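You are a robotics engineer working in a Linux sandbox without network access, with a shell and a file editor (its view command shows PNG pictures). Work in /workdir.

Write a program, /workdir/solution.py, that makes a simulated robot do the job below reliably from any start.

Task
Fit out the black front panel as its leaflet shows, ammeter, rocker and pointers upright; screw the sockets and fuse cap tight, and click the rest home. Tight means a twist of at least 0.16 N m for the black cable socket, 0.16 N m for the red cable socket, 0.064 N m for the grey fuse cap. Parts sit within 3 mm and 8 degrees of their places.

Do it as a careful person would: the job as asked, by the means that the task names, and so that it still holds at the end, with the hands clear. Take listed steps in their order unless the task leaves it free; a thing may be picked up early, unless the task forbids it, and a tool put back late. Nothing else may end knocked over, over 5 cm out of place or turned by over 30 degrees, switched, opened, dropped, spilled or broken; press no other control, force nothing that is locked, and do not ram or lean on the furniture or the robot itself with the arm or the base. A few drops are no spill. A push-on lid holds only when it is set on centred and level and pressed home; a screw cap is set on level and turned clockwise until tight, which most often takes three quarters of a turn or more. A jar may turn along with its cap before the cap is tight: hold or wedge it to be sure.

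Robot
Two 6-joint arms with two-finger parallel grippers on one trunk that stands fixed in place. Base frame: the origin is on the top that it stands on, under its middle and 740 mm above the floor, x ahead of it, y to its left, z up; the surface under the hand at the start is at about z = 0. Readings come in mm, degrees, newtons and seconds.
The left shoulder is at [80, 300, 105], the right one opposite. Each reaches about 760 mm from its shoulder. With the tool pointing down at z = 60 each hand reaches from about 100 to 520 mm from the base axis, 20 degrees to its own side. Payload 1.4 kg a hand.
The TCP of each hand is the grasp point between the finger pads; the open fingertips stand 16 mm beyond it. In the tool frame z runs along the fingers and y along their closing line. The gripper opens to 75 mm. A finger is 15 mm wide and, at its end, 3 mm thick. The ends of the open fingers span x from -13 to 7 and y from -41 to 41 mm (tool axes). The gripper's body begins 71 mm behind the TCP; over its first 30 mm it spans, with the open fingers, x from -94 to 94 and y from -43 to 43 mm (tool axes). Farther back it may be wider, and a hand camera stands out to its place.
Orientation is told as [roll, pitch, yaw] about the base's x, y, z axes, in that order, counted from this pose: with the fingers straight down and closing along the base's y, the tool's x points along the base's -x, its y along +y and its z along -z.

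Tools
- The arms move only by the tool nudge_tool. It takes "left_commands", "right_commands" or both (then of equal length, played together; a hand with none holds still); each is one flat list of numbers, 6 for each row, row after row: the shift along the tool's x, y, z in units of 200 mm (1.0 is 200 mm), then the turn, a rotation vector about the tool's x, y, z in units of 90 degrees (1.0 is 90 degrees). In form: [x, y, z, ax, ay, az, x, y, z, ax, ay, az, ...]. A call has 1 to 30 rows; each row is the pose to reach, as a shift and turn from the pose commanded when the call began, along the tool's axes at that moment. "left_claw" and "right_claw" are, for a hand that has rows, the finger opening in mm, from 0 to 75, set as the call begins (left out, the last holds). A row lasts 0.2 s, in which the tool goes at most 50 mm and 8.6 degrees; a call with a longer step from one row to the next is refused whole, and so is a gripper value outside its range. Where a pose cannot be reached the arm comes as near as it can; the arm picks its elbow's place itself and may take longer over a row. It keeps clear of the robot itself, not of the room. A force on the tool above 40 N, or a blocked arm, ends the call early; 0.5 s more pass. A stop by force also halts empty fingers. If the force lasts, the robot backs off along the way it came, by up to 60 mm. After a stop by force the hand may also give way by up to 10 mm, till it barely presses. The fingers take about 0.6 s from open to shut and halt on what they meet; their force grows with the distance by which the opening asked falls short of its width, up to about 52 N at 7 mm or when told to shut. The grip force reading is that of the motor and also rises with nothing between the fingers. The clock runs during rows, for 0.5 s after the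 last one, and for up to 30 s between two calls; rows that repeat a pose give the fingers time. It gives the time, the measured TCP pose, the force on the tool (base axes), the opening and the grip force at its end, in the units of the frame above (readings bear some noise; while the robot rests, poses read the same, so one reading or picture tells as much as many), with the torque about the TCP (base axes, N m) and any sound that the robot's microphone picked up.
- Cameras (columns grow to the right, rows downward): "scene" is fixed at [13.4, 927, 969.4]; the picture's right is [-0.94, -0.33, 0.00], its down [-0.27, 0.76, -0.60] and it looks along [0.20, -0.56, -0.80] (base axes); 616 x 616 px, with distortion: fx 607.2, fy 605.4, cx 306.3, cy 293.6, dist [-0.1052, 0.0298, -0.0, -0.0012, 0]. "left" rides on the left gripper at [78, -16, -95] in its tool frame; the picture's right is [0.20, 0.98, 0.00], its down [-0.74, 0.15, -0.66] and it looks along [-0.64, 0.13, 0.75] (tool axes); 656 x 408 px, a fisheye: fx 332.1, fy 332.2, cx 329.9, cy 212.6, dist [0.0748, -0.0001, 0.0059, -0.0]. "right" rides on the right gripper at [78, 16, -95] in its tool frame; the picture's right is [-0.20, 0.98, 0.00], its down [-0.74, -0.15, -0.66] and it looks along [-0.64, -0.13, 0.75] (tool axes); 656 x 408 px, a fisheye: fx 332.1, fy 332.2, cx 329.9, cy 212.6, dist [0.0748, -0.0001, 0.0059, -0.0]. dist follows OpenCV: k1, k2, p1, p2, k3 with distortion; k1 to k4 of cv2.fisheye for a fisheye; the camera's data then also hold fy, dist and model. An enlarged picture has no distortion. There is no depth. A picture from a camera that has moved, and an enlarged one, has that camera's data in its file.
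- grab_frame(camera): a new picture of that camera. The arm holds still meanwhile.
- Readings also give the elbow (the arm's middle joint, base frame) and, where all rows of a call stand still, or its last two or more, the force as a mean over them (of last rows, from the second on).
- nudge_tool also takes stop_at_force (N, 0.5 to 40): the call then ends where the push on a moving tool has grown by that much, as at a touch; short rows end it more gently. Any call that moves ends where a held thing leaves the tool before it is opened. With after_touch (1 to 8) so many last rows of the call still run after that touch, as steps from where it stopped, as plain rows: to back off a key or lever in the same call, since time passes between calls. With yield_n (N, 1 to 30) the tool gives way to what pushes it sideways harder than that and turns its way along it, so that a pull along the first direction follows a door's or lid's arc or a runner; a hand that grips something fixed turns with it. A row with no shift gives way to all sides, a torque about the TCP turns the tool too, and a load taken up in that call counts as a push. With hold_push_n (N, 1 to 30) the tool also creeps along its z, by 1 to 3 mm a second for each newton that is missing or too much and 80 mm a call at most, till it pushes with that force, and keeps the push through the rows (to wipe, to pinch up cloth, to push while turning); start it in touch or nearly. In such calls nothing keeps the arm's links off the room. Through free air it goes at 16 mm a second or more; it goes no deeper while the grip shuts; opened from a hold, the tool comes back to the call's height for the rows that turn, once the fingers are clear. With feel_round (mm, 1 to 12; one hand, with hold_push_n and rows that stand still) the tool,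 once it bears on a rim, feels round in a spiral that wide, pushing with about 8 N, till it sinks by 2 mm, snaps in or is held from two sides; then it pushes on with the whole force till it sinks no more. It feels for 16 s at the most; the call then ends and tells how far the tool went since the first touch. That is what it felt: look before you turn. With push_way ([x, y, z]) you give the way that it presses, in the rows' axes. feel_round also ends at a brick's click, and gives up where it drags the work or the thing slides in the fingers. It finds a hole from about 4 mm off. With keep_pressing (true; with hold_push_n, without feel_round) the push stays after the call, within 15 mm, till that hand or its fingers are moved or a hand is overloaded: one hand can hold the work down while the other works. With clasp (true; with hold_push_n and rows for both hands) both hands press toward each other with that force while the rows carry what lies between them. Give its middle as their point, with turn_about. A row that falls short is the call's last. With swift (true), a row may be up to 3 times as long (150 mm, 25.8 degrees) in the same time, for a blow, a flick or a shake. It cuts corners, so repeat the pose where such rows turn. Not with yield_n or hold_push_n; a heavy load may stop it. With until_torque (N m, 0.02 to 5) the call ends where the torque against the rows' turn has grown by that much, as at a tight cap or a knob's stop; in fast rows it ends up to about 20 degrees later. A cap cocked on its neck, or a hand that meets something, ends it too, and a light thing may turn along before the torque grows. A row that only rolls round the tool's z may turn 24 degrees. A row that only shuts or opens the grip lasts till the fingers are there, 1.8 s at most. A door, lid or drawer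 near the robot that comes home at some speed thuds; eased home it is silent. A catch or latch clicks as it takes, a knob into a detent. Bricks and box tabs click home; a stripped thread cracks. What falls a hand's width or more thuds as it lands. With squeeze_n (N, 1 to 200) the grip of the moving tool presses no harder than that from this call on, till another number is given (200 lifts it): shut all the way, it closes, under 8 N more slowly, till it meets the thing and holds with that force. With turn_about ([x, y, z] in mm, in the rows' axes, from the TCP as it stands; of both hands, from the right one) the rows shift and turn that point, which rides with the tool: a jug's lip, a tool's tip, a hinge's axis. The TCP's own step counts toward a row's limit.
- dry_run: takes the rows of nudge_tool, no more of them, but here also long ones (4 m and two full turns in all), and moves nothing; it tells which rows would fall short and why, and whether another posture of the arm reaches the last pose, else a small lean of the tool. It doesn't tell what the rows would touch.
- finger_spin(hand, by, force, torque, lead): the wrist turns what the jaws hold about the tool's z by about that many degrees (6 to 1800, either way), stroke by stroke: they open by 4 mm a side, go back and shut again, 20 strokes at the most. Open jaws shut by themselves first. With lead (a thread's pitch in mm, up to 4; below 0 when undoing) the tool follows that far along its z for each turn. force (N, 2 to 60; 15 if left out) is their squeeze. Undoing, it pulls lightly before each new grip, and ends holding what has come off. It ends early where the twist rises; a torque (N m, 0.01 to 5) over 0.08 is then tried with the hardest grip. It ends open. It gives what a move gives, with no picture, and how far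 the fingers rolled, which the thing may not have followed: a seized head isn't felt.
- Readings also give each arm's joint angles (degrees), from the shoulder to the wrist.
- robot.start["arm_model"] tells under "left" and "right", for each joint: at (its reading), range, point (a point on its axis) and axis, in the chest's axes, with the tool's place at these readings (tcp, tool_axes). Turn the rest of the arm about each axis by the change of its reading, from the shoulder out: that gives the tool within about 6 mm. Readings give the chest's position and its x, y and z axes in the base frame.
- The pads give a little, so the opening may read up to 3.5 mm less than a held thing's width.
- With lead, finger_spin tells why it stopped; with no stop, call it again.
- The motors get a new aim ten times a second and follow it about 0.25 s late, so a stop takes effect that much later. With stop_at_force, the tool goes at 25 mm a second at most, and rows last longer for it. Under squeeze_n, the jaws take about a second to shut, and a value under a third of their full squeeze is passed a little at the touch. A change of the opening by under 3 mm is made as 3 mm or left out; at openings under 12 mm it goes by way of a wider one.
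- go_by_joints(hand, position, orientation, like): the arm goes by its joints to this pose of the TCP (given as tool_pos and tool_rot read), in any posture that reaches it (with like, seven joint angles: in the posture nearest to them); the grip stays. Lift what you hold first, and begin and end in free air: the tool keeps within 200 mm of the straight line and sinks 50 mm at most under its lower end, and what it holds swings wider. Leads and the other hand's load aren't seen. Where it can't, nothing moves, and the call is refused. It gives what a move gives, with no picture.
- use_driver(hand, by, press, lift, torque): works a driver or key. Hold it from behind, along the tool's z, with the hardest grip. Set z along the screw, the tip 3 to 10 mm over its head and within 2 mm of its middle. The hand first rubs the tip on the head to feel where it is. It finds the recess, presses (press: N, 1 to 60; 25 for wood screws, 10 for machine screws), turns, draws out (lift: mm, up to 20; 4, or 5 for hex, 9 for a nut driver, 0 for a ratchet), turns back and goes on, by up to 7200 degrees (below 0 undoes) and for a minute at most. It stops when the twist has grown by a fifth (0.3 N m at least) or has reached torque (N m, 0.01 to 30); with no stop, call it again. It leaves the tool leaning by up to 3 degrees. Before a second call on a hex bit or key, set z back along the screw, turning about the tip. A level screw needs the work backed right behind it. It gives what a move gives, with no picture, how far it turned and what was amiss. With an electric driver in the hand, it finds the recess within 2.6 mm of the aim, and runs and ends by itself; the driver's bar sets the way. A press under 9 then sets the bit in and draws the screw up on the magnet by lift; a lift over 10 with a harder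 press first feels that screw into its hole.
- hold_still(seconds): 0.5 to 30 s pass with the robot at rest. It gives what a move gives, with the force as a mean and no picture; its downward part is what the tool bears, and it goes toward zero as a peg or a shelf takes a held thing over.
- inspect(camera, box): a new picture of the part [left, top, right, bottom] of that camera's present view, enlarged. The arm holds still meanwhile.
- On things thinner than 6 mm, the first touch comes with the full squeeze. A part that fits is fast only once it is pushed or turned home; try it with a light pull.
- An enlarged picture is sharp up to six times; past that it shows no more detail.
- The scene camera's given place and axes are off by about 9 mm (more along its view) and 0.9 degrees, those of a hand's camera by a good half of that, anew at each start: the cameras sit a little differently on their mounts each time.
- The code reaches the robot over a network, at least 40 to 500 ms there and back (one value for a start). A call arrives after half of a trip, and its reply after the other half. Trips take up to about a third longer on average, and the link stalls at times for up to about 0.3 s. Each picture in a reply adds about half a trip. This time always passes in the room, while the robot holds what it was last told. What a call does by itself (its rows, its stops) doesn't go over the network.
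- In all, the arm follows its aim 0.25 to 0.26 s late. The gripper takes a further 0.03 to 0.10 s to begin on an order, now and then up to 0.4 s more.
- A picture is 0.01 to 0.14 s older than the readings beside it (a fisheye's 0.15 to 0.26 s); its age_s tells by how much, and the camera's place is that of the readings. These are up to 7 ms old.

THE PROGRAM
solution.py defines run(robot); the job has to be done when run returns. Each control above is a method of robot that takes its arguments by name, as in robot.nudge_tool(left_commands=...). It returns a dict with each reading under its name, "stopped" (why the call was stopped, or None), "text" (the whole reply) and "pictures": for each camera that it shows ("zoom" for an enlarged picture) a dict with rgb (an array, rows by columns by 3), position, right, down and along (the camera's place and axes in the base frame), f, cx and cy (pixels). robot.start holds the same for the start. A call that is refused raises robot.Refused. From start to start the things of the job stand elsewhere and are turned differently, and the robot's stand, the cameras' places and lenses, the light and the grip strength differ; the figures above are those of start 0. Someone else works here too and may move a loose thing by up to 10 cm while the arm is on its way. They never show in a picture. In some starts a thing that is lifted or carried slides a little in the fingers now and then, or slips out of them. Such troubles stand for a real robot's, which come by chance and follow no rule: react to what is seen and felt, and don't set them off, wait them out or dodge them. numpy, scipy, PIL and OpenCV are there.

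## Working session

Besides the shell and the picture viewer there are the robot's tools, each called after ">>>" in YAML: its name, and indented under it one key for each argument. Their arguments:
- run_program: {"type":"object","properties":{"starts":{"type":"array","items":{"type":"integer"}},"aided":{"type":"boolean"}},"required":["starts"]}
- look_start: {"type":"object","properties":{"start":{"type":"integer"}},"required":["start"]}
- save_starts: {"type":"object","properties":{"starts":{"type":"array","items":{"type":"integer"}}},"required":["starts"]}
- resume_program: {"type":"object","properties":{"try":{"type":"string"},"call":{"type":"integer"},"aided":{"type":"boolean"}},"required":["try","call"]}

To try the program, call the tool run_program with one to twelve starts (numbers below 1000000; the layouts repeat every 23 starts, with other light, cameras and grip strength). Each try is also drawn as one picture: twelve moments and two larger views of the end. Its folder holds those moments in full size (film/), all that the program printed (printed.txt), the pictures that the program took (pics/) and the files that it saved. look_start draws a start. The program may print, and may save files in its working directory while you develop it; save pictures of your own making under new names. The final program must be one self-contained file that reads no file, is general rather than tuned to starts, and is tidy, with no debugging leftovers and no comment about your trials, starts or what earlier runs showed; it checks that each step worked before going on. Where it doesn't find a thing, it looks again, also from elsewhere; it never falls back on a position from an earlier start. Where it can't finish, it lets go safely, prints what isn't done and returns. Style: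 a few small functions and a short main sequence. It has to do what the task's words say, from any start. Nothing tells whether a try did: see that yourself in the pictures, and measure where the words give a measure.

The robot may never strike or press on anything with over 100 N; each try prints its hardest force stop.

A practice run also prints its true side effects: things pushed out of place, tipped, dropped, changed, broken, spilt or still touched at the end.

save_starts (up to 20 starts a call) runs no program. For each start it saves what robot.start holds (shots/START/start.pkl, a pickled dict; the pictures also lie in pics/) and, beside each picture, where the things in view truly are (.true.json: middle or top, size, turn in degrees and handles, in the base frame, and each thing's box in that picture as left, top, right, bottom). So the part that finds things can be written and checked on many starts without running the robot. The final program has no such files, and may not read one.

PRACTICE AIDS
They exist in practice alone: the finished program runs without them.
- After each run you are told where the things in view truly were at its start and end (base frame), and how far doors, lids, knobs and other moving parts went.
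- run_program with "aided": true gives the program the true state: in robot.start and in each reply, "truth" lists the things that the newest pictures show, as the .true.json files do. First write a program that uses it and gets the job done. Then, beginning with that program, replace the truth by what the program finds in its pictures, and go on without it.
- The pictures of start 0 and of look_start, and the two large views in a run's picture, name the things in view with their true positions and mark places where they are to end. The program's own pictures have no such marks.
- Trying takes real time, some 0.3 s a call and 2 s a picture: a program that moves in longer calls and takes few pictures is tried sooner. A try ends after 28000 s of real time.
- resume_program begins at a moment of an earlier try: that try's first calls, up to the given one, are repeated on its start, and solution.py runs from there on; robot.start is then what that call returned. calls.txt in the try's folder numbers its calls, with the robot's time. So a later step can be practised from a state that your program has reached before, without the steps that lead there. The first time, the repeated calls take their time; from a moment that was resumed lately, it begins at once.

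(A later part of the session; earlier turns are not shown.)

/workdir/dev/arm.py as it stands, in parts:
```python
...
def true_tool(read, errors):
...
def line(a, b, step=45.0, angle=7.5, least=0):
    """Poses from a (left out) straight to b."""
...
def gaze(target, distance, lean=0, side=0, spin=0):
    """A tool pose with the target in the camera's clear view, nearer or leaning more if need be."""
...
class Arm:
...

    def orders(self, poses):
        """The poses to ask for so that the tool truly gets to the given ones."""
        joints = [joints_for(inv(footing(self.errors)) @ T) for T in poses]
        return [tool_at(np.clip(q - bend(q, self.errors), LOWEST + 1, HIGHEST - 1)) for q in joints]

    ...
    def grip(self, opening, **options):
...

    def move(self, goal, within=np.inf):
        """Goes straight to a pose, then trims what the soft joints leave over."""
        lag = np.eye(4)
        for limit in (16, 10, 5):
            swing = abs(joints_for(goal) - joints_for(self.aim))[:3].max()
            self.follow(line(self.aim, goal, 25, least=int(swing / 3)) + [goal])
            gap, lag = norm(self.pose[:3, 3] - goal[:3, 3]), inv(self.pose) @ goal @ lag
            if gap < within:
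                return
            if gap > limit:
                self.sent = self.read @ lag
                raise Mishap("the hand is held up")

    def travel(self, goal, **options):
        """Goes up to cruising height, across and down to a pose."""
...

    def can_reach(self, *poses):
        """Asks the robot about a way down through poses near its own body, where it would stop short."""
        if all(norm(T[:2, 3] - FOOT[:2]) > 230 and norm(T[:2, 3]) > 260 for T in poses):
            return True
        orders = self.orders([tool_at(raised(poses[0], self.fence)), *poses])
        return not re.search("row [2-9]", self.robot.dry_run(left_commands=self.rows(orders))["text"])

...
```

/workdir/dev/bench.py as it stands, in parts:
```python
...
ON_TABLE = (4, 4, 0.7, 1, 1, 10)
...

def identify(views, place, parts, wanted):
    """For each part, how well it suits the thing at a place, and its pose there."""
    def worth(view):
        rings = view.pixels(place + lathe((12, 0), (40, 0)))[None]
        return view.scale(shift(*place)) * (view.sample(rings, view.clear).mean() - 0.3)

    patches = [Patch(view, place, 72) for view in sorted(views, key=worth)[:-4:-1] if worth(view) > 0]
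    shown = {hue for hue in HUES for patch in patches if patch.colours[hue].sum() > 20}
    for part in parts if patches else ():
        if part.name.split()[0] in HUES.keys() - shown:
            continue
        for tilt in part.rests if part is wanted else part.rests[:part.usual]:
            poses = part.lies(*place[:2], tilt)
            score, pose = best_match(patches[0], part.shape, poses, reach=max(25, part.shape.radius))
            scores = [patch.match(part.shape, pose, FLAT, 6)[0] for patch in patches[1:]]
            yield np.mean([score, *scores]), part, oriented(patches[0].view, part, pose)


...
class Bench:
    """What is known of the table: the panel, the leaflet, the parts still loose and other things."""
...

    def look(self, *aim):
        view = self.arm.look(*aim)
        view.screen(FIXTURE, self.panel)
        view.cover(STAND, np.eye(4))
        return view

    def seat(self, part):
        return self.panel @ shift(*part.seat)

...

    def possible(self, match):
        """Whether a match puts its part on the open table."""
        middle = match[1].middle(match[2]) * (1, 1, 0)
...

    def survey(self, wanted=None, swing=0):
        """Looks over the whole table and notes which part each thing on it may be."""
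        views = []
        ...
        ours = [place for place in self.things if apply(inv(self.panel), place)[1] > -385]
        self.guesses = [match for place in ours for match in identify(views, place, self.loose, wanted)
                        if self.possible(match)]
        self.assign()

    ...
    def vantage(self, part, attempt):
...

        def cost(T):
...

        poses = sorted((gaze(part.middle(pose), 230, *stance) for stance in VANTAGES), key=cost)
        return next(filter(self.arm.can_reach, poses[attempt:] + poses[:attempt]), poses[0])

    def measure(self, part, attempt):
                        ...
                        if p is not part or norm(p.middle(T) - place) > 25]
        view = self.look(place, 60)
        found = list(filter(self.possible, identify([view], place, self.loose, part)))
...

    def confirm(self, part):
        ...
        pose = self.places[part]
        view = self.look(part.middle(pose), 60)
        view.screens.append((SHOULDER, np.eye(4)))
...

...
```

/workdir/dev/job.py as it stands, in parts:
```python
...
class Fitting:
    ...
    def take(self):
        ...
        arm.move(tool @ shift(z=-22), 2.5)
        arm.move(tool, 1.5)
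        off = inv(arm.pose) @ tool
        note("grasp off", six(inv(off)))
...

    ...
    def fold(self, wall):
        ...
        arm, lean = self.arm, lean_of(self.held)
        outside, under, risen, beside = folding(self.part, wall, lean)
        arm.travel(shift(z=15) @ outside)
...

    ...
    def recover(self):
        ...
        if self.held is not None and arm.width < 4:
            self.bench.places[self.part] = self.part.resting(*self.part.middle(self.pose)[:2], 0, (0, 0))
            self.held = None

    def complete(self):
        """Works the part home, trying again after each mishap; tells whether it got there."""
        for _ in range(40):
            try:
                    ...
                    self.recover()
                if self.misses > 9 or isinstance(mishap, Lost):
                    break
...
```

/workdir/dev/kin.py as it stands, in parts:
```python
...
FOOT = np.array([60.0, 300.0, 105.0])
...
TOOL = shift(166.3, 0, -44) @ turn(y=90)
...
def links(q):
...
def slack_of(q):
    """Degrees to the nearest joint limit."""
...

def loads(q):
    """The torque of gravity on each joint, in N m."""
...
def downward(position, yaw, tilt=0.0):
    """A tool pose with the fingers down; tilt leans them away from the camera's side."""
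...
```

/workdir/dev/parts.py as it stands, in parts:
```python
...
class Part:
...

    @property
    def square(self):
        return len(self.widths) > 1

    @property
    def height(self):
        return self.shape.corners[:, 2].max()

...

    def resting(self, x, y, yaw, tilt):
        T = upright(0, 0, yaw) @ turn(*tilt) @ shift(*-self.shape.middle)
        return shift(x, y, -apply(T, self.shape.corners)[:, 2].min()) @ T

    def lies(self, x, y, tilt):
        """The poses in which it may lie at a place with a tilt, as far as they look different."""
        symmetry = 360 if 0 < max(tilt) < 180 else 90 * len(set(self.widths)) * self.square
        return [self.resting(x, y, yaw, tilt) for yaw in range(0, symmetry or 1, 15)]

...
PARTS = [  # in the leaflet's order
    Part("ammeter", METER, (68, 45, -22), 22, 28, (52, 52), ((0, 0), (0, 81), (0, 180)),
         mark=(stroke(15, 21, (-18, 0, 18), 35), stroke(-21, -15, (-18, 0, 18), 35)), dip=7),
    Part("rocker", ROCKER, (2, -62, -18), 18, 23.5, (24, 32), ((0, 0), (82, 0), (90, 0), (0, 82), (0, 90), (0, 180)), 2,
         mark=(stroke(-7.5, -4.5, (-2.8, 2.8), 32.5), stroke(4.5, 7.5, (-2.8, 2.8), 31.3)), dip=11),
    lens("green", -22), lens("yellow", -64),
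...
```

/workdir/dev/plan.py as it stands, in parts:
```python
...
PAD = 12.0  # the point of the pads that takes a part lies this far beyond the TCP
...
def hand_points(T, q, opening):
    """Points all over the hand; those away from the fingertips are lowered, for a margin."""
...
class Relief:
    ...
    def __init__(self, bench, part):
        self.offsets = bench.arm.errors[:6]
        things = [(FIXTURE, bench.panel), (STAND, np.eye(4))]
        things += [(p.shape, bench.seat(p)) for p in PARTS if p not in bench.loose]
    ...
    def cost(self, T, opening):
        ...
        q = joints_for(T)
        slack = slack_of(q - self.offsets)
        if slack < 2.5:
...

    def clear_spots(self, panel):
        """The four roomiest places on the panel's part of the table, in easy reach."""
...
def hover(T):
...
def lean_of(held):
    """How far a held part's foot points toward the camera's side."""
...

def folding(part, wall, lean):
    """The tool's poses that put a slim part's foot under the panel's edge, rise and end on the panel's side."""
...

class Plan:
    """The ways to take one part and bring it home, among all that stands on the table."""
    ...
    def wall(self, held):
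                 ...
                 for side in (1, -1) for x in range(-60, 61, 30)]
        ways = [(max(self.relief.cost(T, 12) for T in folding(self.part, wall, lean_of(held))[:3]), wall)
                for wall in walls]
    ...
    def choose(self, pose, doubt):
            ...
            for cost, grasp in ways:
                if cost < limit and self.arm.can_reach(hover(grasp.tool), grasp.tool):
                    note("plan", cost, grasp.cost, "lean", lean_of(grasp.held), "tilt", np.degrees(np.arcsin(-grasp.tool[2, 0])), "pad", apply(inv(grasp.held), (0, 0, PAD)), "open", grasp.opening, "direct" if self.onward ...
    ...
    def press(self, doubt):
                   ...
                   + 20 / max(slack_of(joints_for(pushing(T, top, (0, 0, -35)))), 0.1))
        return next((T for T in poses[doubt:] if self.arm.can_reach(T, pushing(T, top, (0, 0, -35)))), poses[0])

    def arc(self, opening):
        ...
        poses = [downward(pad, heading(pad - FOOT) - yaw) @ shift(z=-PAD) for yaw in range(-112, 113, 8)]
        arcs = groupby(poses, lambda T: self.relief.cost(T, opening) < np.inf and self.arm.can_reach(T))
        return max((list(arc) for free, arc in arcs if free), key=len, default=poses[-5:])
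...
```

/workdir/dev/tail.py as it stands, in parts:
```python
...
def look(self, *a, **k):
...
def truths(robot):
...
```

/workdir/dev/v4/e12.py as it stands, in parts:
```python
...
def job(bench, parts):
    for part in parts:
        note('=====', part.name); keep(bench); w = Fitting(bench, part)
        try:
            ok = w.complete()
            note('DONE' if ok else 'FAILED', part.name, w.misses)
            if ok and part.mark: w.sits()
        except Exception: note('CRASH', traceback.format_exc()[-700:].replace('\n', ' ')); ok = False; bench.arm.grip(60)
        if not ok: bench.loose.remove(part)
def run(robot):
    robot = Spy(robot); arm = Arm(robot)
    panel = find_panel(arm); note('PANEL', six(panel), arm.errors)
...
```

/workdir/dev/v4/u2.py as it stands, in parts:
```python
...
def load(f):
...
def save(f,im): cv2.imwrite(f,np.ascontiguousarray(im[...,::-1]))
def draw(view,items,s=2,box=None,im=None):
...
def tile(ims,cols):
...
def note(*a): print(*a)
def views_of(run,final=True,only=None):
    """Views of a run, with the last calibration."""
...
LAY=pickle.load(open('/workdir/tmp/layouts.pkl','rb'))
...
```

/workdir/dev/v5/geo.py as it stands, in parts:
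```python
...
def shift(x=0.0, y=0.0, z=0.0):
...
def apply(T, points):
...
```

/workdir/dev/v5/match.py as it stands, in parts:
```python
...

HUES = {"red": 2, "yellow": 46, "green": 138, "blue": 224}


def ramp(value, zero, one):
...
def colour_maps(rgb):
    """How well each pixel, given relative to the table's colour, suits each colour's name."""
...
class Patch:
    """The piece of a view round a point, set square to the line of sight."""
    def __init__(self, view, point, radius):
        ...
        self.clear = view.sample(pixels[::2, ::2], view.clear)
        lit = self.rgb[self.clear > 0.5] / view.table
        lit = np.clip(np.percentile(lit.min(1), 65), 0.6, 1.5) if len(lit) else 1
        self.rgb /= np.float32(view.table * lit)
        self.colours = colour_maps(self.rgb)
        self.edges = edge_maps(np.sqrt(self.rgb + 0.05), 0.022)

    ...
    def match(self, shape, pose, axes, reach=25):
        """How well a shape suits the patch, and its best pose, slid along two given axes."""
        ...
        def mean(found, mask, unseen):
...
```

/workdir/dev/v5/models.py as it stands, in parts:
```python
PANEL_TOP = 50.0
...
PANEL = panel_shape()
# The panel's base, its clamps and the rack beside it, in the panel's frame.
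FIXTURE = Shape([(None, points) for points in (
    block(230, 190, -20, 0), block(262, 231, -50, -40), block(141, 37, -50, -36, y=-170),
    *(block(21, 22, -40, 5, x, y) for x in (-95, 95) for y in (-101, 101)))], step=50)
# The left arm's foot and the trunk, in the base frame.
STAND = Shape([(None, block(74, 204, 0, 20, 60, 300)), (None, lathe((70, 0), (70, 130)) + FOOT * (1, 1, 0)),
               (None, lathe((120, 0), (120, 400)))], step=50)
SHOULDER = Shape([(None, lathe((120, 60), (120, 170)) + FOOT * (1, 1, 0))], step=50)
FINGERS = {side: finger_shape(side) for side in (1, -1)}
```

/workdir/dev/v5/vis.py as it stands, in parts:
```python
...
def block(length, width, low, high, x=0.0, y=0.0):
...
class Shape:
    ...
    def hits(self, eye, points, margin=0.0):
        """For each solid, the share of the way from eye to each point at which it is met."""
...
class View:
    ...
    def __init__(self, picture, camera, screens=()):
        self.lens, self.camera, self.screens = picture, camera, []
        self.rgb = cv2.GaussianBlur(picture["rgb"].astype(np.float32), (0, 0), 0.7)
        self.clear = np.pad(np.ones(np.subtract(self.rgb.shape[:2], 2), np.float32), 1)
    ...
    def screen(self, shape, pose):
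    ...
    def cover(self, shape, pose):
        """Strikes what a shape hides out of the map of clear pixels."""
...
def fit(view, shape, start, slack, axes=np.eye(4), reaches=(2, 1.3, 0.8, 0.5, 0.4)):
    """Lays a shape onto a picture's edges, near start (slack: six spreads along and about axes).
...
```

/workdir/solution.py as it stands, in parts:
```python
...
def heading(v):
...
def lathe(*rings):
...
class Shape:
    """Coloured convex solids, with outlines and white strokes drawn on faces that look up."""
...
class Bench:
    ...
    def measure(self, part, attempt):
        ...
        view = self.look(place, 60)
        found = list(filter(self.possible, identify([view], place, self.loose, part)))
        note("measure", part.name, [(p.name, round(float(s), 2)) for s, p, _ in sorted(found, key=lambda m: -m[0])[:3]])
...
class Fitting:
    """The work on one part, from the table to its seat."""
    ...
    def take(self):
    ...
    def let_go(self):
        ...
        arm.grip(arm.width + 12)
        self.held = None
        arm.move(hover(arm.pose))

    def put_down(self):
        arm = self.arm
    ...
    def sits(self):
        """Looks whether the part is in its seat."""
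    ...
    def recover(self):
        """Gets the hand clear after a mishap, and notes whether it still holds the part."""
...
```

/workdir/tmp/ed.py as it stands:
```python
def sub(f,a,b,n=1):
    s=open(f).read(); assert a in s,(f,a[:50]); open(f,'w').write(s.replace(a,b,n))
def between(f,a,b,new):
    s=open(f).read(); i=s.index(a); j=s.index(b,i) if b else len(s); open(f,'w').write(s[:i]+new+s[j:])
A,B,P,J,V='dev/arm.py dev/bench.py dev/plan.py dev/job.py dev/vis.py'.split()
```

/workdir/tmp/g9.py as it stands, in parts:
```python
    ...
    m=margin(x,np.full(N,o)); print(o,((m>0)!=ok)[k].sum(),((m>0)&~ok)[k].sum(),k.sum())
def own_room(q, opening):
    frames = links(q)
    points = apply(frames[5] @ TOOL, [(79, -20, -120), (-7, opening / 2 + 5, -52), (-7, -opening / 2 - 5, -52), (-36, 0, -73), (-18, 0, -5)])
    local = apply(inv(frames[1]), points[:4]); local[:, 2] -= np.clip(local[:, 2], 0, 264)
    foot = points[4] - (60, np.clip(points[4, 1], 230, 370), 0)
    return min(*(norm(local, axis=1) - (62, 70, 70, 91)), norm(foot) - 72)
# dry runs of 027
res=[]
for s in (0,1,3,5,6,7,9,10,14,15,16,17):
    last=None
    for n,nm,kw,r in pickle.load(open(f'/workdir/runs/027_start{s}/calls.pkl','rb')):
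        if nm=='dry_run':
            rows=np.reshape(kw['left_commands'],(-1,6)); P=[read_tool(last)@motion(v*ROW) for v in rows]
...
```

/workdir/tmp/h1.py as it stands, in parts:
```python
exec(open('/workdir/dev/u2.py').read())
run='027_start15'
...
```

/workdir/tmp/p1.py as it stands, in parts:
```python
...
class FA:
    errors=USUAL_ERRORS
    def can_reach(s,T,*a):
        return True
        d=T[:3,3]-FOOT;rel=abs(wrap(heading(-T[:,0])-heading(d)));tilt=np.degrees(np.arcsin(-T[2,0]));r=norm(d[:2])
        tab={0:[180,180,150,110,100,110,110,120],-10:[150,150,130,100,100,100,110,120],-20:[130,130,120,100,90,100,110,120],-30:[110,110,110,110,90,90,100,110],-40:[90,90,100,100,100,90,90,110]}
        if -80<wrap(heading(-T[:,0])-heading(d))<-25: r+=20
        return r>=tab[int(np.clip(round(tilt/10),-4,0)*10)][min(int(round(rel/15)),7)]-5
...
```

```bash
cd /workdir; mkdir -p dev/v6; cp dev/{geo,kin,vis,models,parts,match,arm,panel,bench,plan,job,main,tail}.py dev/v6/; cat > tmp/e.py <<'E'
exec(open('/workdir/tmp/ed.py').read())
K,M,H,R='dev/kin.py dev/models.py dev/match.py dev/parts.py'.split()
sub(K,'''def loads(q):''','''def own_room(q, opening):
    """Roughly by how many mm the hand keeps the distance that the robot demands from its upper arm and foot."""
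    frames, half = links(q), opening / 2 + 5
    *hand, tip = apply(frames[5] @ TOOL,
                       [(79, -20, -120), (-7, half, -52), (-7, -half, -52), (-36, 0, -73), (-18, 0, -5)])
    hand = apply(inv(frames[1]), hand)
    hand[:, 2] -= np.clip(hand[:, 2], 0, 264)
    tip -= FOOT[0], np.clip(tip[1], FOOT[1] - 70, FOOT[1] + 70), 0
    return min(*norm(hand, axis=1) - (62, 70, 70, 91), norm(tip) - 72)


def loads(q):''')
sub(M,'''# The panel's base, its clamps and the rack beside it, in the panel's frame.''','''# The panel with its base, clamps, shafts and fuse holder, and the rack beside it, in the panel's frame.''')
sub(M,'''y=-170),
''','''y=-170),
    block(8, 8, 0, 16, -2, 54), block(8, 8, 0, 15, -2, -4), block(16, 16, 0, 8, -75),
''')
sub(M,"block(74, 204, 0, 20, 60, 300)","block(74, 204, 0, 5, 60, 300)")
# arm
sub(A,'''    def orders(self, poses):''','''    @property
    def stand(self):
        """The pose of the robot's stand: the readings hold true amid the work space, and the errors shift it."""
        middle = downward((350, 300, 60), 0)
        return shift(*(true_tool(middle, self.errors) - middle)[:2, 3])

    def orders(self, poses):''')
sub(A,"def move(self, goal, within=np.inf):","def move(self, goal, within=np.inf, step=25):")
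sub(A,"line(self.aim, goal, 25, least","line(self.aim, goal, step, least")
sub(A,"def can_reach(self, *poses):","def can_reach(self, opening, *poses):")
sub(A,'''            return True
        orders = self.orders([tool''','''            return True
        if abs(self.width - opening) > 3:
            self.grip(opening)
        orders = self.orders([tool''')
# views with a floor
sub(V,"self.lens, self.camera, self.screens = picture, camera, []","self.lens, self.camera, self.screens = picture, camera, []\n        self.floor = 0.0  # the height of the top that it looks at")
sub(H,'''        lit = self.rgb[self.clear > 0.5] / view.table
        lit = np.clip(np.percentile(lit.min(1), 65), 0.6, 1.5) if len(lit) else 1
        self.rgb /= np.float32(view.table * lit)
        self.colours = colour_maps(self.rgb)
''','''        ground = np.vstack([self.rgb[self.clear > 0.5], view.table])
        if view.floor < PANEL_TOP - 1:
            light = view.table * np.clip(np.percentile((ground / view.table).min(1), 65), 0.6, 1.5)
        else:
            light = np.median(ground, 0) / PANEL_SHADE
        self.rgb /= np.float32(light)
        self.colours = colour_maps(self.rgb)
        if view.floor:
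            self.colours["round"][:] = 0.8
''')
sub(H,'''"blue": 224}
''','''"blue": 224}
PANEL_SHADE = 0.42  # how light the panel is beside the table
''')
sub(R,'''    def resting(self, x, y, yaw, tilt):''','''    def resting(self, x, y, yaw, tilt, floor=0.0):''')
sub(R,"return shift(x, y, -apply(T, self.shape.corners)","return shift(x, y, floor - apply(T, self.shape.corners)")
sub(R,"def lies(self, x, y, tilt):","def lies(self, x, y, tilt, floor):")
sub(R,"self.resting(x, y, yaw, tilt) for","self.resting(x, y, yaw, tilt, floor) for")
sub(B,"def identify(views, place, parts, wanted):","def identify(views, place, parts, wanted, reach=25):")
sub(B,"patches = [Patch(view, place, 72) for","patches = [Patch(view, place, 47 + reach) for")
sub(B,"poses = part.lies(*place[:2], tilt)","poses = part.lies(*place[:2], tilt, views[0].floor)")
sub(B,"reach=max(25, part.shape.radius))","reach=max(reach, part.shape.radius))")
between(B,"    def look(self, *aim):","    def seat(",'''    def look(self, target=None, radius=60):
        """A view of the table without the fixture, or a close one of the fixture without the fitted parts."""
        view = self.arm.look(target, radius)
        view.cover(STAND, self.arm.stand)
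        view.floor = 0.0 if target is None else self.floor(target)
        if view.floor:
            view.screens.append((FIXTURE, self.panel))
            for part in PARTS:
                if part not in self.loose:
                    view.screen(part.shape, self.seat(part))
        else:
            view.screen(FIXTURE, self.panel)
        return view

''')
between(B,"    def possible(self, match):","    def survey(",'''    def floor(self, place):
        """The height of the table, or of the fixture, at a place."""
        x, y, _ = apply(inv(self.panel), place)
        share = FIXTURE.hits(np.array([x, y, 100 - PANEL_TOP]), np.array([[x, y, -PANEL_TOP]])).min()
        return round(100 * max(1 - share, 0))

    def possible(self, match):
        """Whether a match lets its part lie on something, and off the seats."""
        _, part, pose = match
        middle, low = part.middle(pose), apply(pose, part.shape.corners)[:, 2].min()
        return abs(low - self.floor(middle)) < 3 and all(
            norm((middle - self.seat(p)[:3, 3])[:2]) > p.widths[0] / 2 + 4 for p in PARTS)

    def search_panel(self, part):
        """Guesses at where a part lies if it has fallen onto the panel."""
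        for x, y in product((-60, 45), (-45, 45)):
            place = apply(self.panel, (x, y - 25 * (x > 0) * (y > 0), 12))
            self.arm.travel(gaze(place, 240), left_claw=75)
            yield from identify([self.look(place, 100)], place, [part], part, 70)

''')
sub(B,'''        self.guesses = [match for place in ours for match in identify(views, place, self.loose, wanted)
                        if self.possible(match)]
''','''        matches = [match for place in ours for match in identify(views, place, self.loose, wanted)]
        if wanted:
            matches += self.search_panel(wanted)
        self.guesses = list(filter(self.possible, matches))
''')
sub(B,"next(filter(self.arm.can_reach, poses[attempt:] + poses[:attempt]), poses[0])","next((T for T in poses[attempt:] + poses[:attempt] if self.arm.can_reach(75, T)), poses[0])")
sub(B,"self.look(place, 60)","self.look(place)")
sub(B,"self.look(part.middle(pose), 60)","self.look(part.middle(pose))")
# plan
sub(P,"(STAND, np.eye(4))]","(STAND, bench.arm.stand)]")
between(P,"        slack = slack_of(q - self.offsets)","    def clear_spots",'''        slack, room = slack_of(q - self.offsets), own_room(q - self.offsets, opening)
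        if slack < 2.5 or room < -2:
            return np.inf
        points = hand_points(T, q, opening)
        cells = self.cells(points)
        if (points[:, 2] - self.tight[cells]).min() < 0.5:
            return np.inf
        crowded = np.mean(points[:, 2] < self.roomy[cells] + 3)
        return 30 * crowded ** 0.5 + max(16 - room, 0) ** 2 / 30 + 15 / slack + 25 / (q[2] - 14)

''')
sub(P,"self.arm.can_reach(hover(grasp.tool), grasp.tool)","self.arm.can_reach(grasp.opening, hover(grasp.tool), grasp.tool)")
sub(P,"self.arm.can_reach(T, pushing","self.arm.can_reach(0, T, pushing")
sub(P,"self.arm.can_reach(T))","self.arm.can_reach(opening, T))")
between(P,"def folding(part, wall, lean):","class Plan",'''def folding(part, wall, held):
    """The tool's poses that put a slim part's foot under the panel's edge, rise and end on the panel's side."""
    lean, length = lean_of(held), apply(inv(held), (0, 0, PAD))[2]
    tilt = max(lean - 88, -12)
    out, drop = length * np.sin(np.radians(lean - tilt)), length * np.cos(np.radians(lean - tilt))
    low, high = min(20 + drop, 45), max(length + 14, 42)
    stages = ((out + 10, low, tilt), (out - 7.5, low, tilt), (0.7 * out, high, 0),
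              (7, high - 1, 3 * (part.widths[0] - 12)))
    return [wall @ downward((out, 0, up), 0, tilt) @ shift(z=-PAD) for out, up, tilt in stages]


''')
sub(P,"folding(self.part, wall, lean_of(held))","folding(self.part, wall, held)")
sub(J,"folding(self.part, wall, lean)","folding(self.part, wall, self.held)")
sub(J,"arm.move(tool, 1.5)\n","arm.move(tool, 1.5, 5)\n")
sub(J,'''            self.bench.places[self.part] = self.part.resting(*self.part.middle(self.pose)[:2], 0, (0, 0))
''','''            place = self.part.middle(self.pose)
            self.bench.places[self.part] = self.part.resting(*place[:2], 0, (0, 0), self.bench.floor(place))
''')
sub(J,"self.misses > 9","self.misses > 14"); sub(J,"range(40)","range(60)")
E
python3 tmp/e.py; sed -i 's/def can_reach(s,T,\*a):/stand=np.eye(4)\n    def can_reach(s,T,*a):/' tmp/p1.py; time python3 tmp/p1.py 0 1 2 17 19 6 7
```

```text
0 12 amm:10(4) roc:0(2) gre:-5(12)F yel:-5(7)F bla:25(6)>25>0(2) red:0(2) fus:0(2) fus:0(2) red:0(3) blu:5(3)
1 15 amm:0(3)>0>0(2) roc:42(8)>-33>0(2) gre:5(31)>5>-5(5)F yel:-5(5)F bla:0(2) fus:0(2) fus:0(2) red:0(3) blu:0(2)
2 24 amm:20(6) roc:-22(5)>48>0(2) gre:-5(19)F yel:-0(16)>0>-5(5)F bla:0(3) red:0(3) fus:0(2) fus:0(2) red:0(3) blu:0(2)
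17 16 amm:-5(5) roc:0(3) gre:20(9)>20>-5(5)F yel:0(2)>0>-5(5)F bla:0(2) red:0(2) fus:0(2) fus:0(3) red:0(3) blu:0(5)
19 20 amm:10(4) roc:-22(5)>48>0(2) gre:0(3)>0>-5(5)F yel:15(8)>15>-5(5)F bla:0(8) red:0(2) fus:0(3) fus:0(2) red:0(3) blu:0(2)
6 7 amm:0(3) roc:27(6)>-43>-0(2) gre:-5(6)F yel:-5(6)F bla:0(2) red:0(2) fus:0(3) fus:0(7) red:-10(6) blu:0(2)
7 6 amm:10(4) roc:22(19)>-48>0(2) gre:-20(8)F yel:-25(10)F bla:0(2) red:0(2) fus:0(2) fus:0(5) red:0(3) blu:0(2)
real	1m40.382s
user	1m35.147s
sys	0m2.430s
```

```bash
cd /workdir; cat > tmp/e.py <<'E'
exec(open('/workdir/tmp/ed.py').read())
sub(J,'''            self.held = None

    def complete''','''            self.held = None
            self.seated = norm((place - self.home[:3, 3])[:2]) < 12 and self.sits()

    def complete''')
E
python3 tmp/e.py; python3 - <<'E'
exec(open('/workdir/dev/u2.py').read())
L=[LAY[k]['ammeter']['centre'][:2] for k in (2,3,4,8,11,13)]
s=open('/workdir/dev/e12.py').read().replace("w = Fitting(bench, part)\n        try:\n","""w = Fitting(bench, part)
        try:
            if DROP[0] and RNG[0].random() < 0.6:
                try:
                    w.take(); p = apply(bench.panel, (RNG[0].uniform(-100, 100), RNG[0].uniform(-80, 80), RNG[0].uniform(60, 90)))
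                    bench.arm.travel(downward(p, heading(p - FOOT))); bench.arm.grip(bench.arm.width + 15); bench.arm.grip(0); note('DROPPED', p)
                except Mishap as m: note('MISHAP', m)
                w.recover()
""").replace("    robot = Spy(robot);",f"    a = truths(robot)['ammeter']['centre'][:2] if 'ammeter' in truths(robot) else (0, 0); DROP[0] = any(norm(np.subtract(a, b)) < 2 for b in {L}); RNG[0] = np.random.default_rng(int(a[0] + a[1]))\n    robot = Spy(robot);")
open('/workdir/dev/e16.py','w').write('DROP = [False]; RNG = [None]\n'+s)
E
cat dev/e16.py | head -14; ls shots | head -30 | tr '\n' ' '; for k in 2 3 4 8 11 13; do cat shots/$k/pics/*.true.json | grep -c '"ammeter"'; done; dev/build.sh geo kin vis models parts match arm panel bench plan job tail e16; python3 -c "exec(open('solution.py').read())"
```

```text
DROP = [False]; RNG = [None]
import traceback
def job(bench, parts):
    for part in parts:
        note('=====', part.name); keep(bench); w = Fitting(bench, part)
        try:
            if DROP[0] and RNG[0].random() < 0.6:
                try:
                    w.take(); p = apply(bench.panel, (RNG[0].uniform(-100, 100), RNG[0].uniform(-80, 80), RNG[0].uniform(60, 90)))
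                    bench.arm.travel(downward(p, heading(p - FOOT))); bench.arm.grip(bench.arm.width + 15); bench.arm.grip(0); note('DROPPED', p)
                except Mishap as m: note('MISHAP', m)
                w.recover()
            ok = w.complete()
            note('DONE' if ok else 'FAILED', part.name, w.misses)
0 1 10 11 12 13 14 15 16 17 18 19 2 20 21 22 23 24 25 26 27 28 29 3 30 31 32 33 34 35 1
1
1
1
1
1
```

```bash
cd /workdir; cat > tmp/h2.py <<'E'
exec(open('/workdir/dev/u2.py').read())
run='027_start15'
d=pickle.load(open(sorted(glob.glob(f'/workdir/runs/{run}/state*.pkl'))[0],'rb'));P=d['panel']
class FA:
    stand=np.eye(4)
    def look(s,*a): return s.v
arm=FA();b=Bench(arm,P);b.loose=PARTS[1:]
ims=[]
for v in views_of(run,only=(119,216,217,256,257,285)):
    arm.v=v;place=apply(P,(10,0,12));t0=time.time();view=b.look(place,100)
    for part in (PARTS[1],PARTS[3],PARTS[5],PARTS[7],PARTS[8]):
        m=sorted(filter(b.possible,identify([view],place,[part],part,70)),key=lambda m:-m[0])
        print(v.n,part.name,[(round(float(s),2),apply(inv(P),p.middle(T)).round().tolist()) for s,p,T in m[:2]],end=' ')
        if part is PARTS[1] and m:
            T,sup=fit(view,part.shape,m[0][2],ON_TABLE);print('sup',round(sup,2),end=' ');ims.append(cv2.resize(draw(view,[(part.shape,T)],1),None,fx=.75,fy=.75))
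        print()
    print(round(time.time()-t0))
save('/workdir/tmp/m.png',tile(ims,3))
E
python3 tmp/h2.py
```

```text
119 rocker [(0.34, [14.0, 12.0, 16.0]), (0.34, [14.0, 12.0, 16.0])] sup 0.59 
119 yellow lens [(0.17, [18.0, -5.0, 8.0]), (0.13, [21.0, 12.0, 15.0])] 
119 red socket [(0.15, [16.0, 14.0, 16.0]), (0.15, [12.0, 9.0, 18.0])] 
119 fuse cap [] 
119 red knob [(0.19, [7.0, 11.0, 17.0]), (0.15, [12.0, 15.0, 11.0])] 
4
216 rocker [(0.19, [9.0, 11.0, 17.0])] sup 0.21 
216 yellow lens [(0.14, [-24.0, -51.0, 15.0])] 
216 red socket [] 
216 fuse cap [(0.3, [16.0, 7.0, 11.0]), (0.18, [12.0, 5.0, 10.0])] 
216 red knob [] 
4
217 rocker [(0.18, [16.0, 14.0, 16.0]), (0.17, [17.0, 15.0, 16.0])] sup 0.44 
217 yellow lens [(0.13, [-44.0, -37.0, 15.0])] 
217 red socket [] 
217 fuse cap [(0.39, [16.0, 8.0, 11.0]), (0.19, [-37.0, -32.0, 10.0])] 
217 red knob [(0.08, [15.0, -49.0, 11.0])] 
4
256 rocker [] 
256 yellow lens [] 
256 red socket [] 
256 fuse cap [] 
256 red knob [] 
0
257 rocker [(0.26, [-36.0, -42.0, 17.0]), (0.21, [-44.0, 52.0, 12.0])] sup 0.08 
257 yellow lens [(0.19, [-46.0, 44.0, 15.0])] 
257 red socket [(0.11, [16.0, 64.0, 17.0]), (0.1, [18.0, 68.0, 18.0])] 
257 fuse cap [(0.31, [13.0, 16.0, 11.0]), (0.24, [18.0, 17.0, 10.0])] 
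257 red knob [(0.23, [25.0, 22.0, 17.0]), (0.18, [5.0, 11.0, 11.0])] 
4
285 rocker [(0.38, [16.0, 13.0, 16.0]), (0.36, [99.0, -31.0, 12.0])] sup 0.59 
285 yellow lens [(0.27, [44.0, -47.0, 15.0])] 
285 red socket [(0.21, [96.0, 6.0, 17.0]), (0.2, [97.0, 5.0, 18.0])] 
285 fuse cap [(0.31, [53.0, 4.0, 11.0]), (0.28, [106.0, -41.0, 10.0])] 
285 red knob [(0.3, [98.0, -32.0, 11.0]), (0.27, [34.0, 65.0, 17.0])] 
3
```

View /workdir/tmp/m.png

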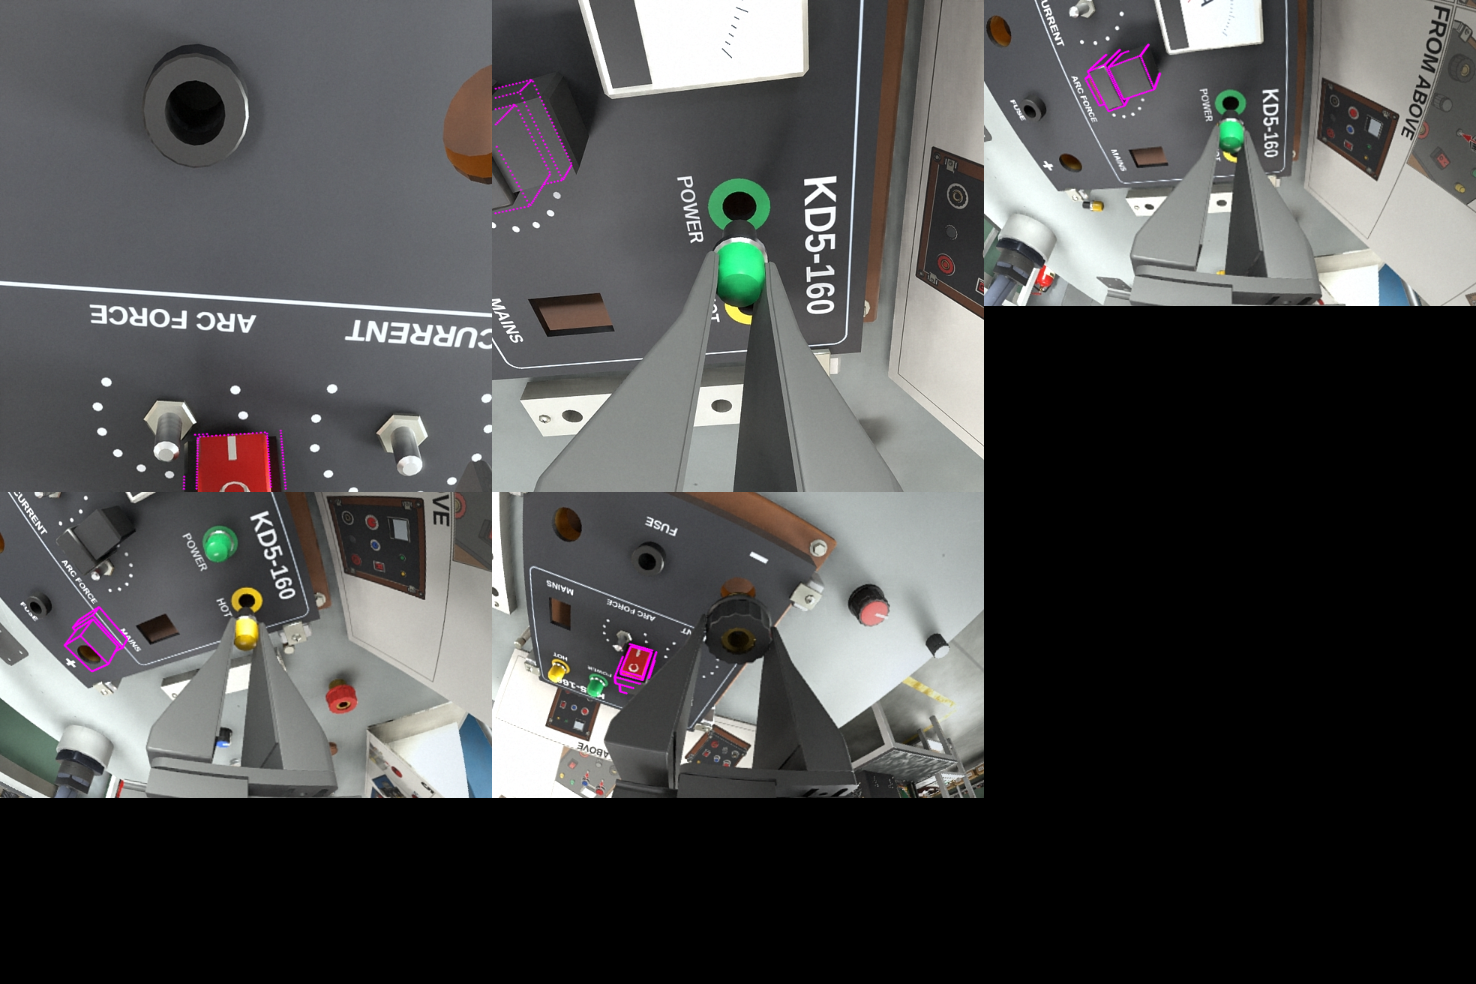

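```bash
cd /workdir; cat > tmp/e.py <<'E'
exec(open('/workdir/tmp/ed.py').read())
M='dev/models.py'
sub(B,'''            for part in PARTS:
                if part not in self.loose:
''','''            for part in PARTS:
                view.cover(HOLE, self.panel @ shift(*part.seat[:2]))
                if part not in self.loose:
''')
sub(B,"identify([view], place, self.loose, part)","identify([view], place, [part] if view.floor else self.loose, part)")
sub(M,"FINGERS = ","HOLE = Shape([(None, lathe((22, 0), (22, 1)))], step=50)\nFINGERS = ")
E
python3 tmp/e.py; python3 tmp/h2.py | grep -v "\[\] $" | cut -c1-110 | grep "rocker\|cap"; dev/build.sh geo kin vis models parts match arm panel bench plan job tail e16; python3 -c "exec(open('solution.py').read())"
```

```text
119 rocker [(0.32, [12.0, 9.0, 16.0]), (0.32, [12.0, 9.0, 16.0])] sup 0.45 
119 fuse cap [(0.22, [-34.0, 45.0, 11.0]), (0.2, [9.0, 11.0, 10.0])] 
216 rocker [(0.19, [9.0, 11.0, 17.0])] sup 0.21 
216 fuse cap [(0.32, [13.0, 7.0, 11.0]), (0.2, [13.0, 6.0, 10.0])] 
217 rocker [(0.17, [18.0, 16.0, 16.0]), (0.17, [17.0, 14.0, 16.0])] sup 0.33 
217 fuse cap [(0.34, [16.0, 8.0, 11.0]), (0.2, [13.0, 10.0, 10.0])] 
257 rocker [(0.27, [-36.0, -42.0, 17.0]), (0.21, [-44.0, 52.0, 12.0])] sup 0.08 
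257 fuse cap [(0.33, [14.0, 17.0, 11.0]), (0.22, [20.0, 17.0, 10.0])] 
285 rocker [(0.37, [16.0, 16.0, 16.0]), (0.36, [99.0, -31.0, 12.0])] sup 0.49 
285 fuse cap [(0.33, [53.0, 4.0, 11.0]), (0.28, [106.0, -41.0, 10.0])] 
```

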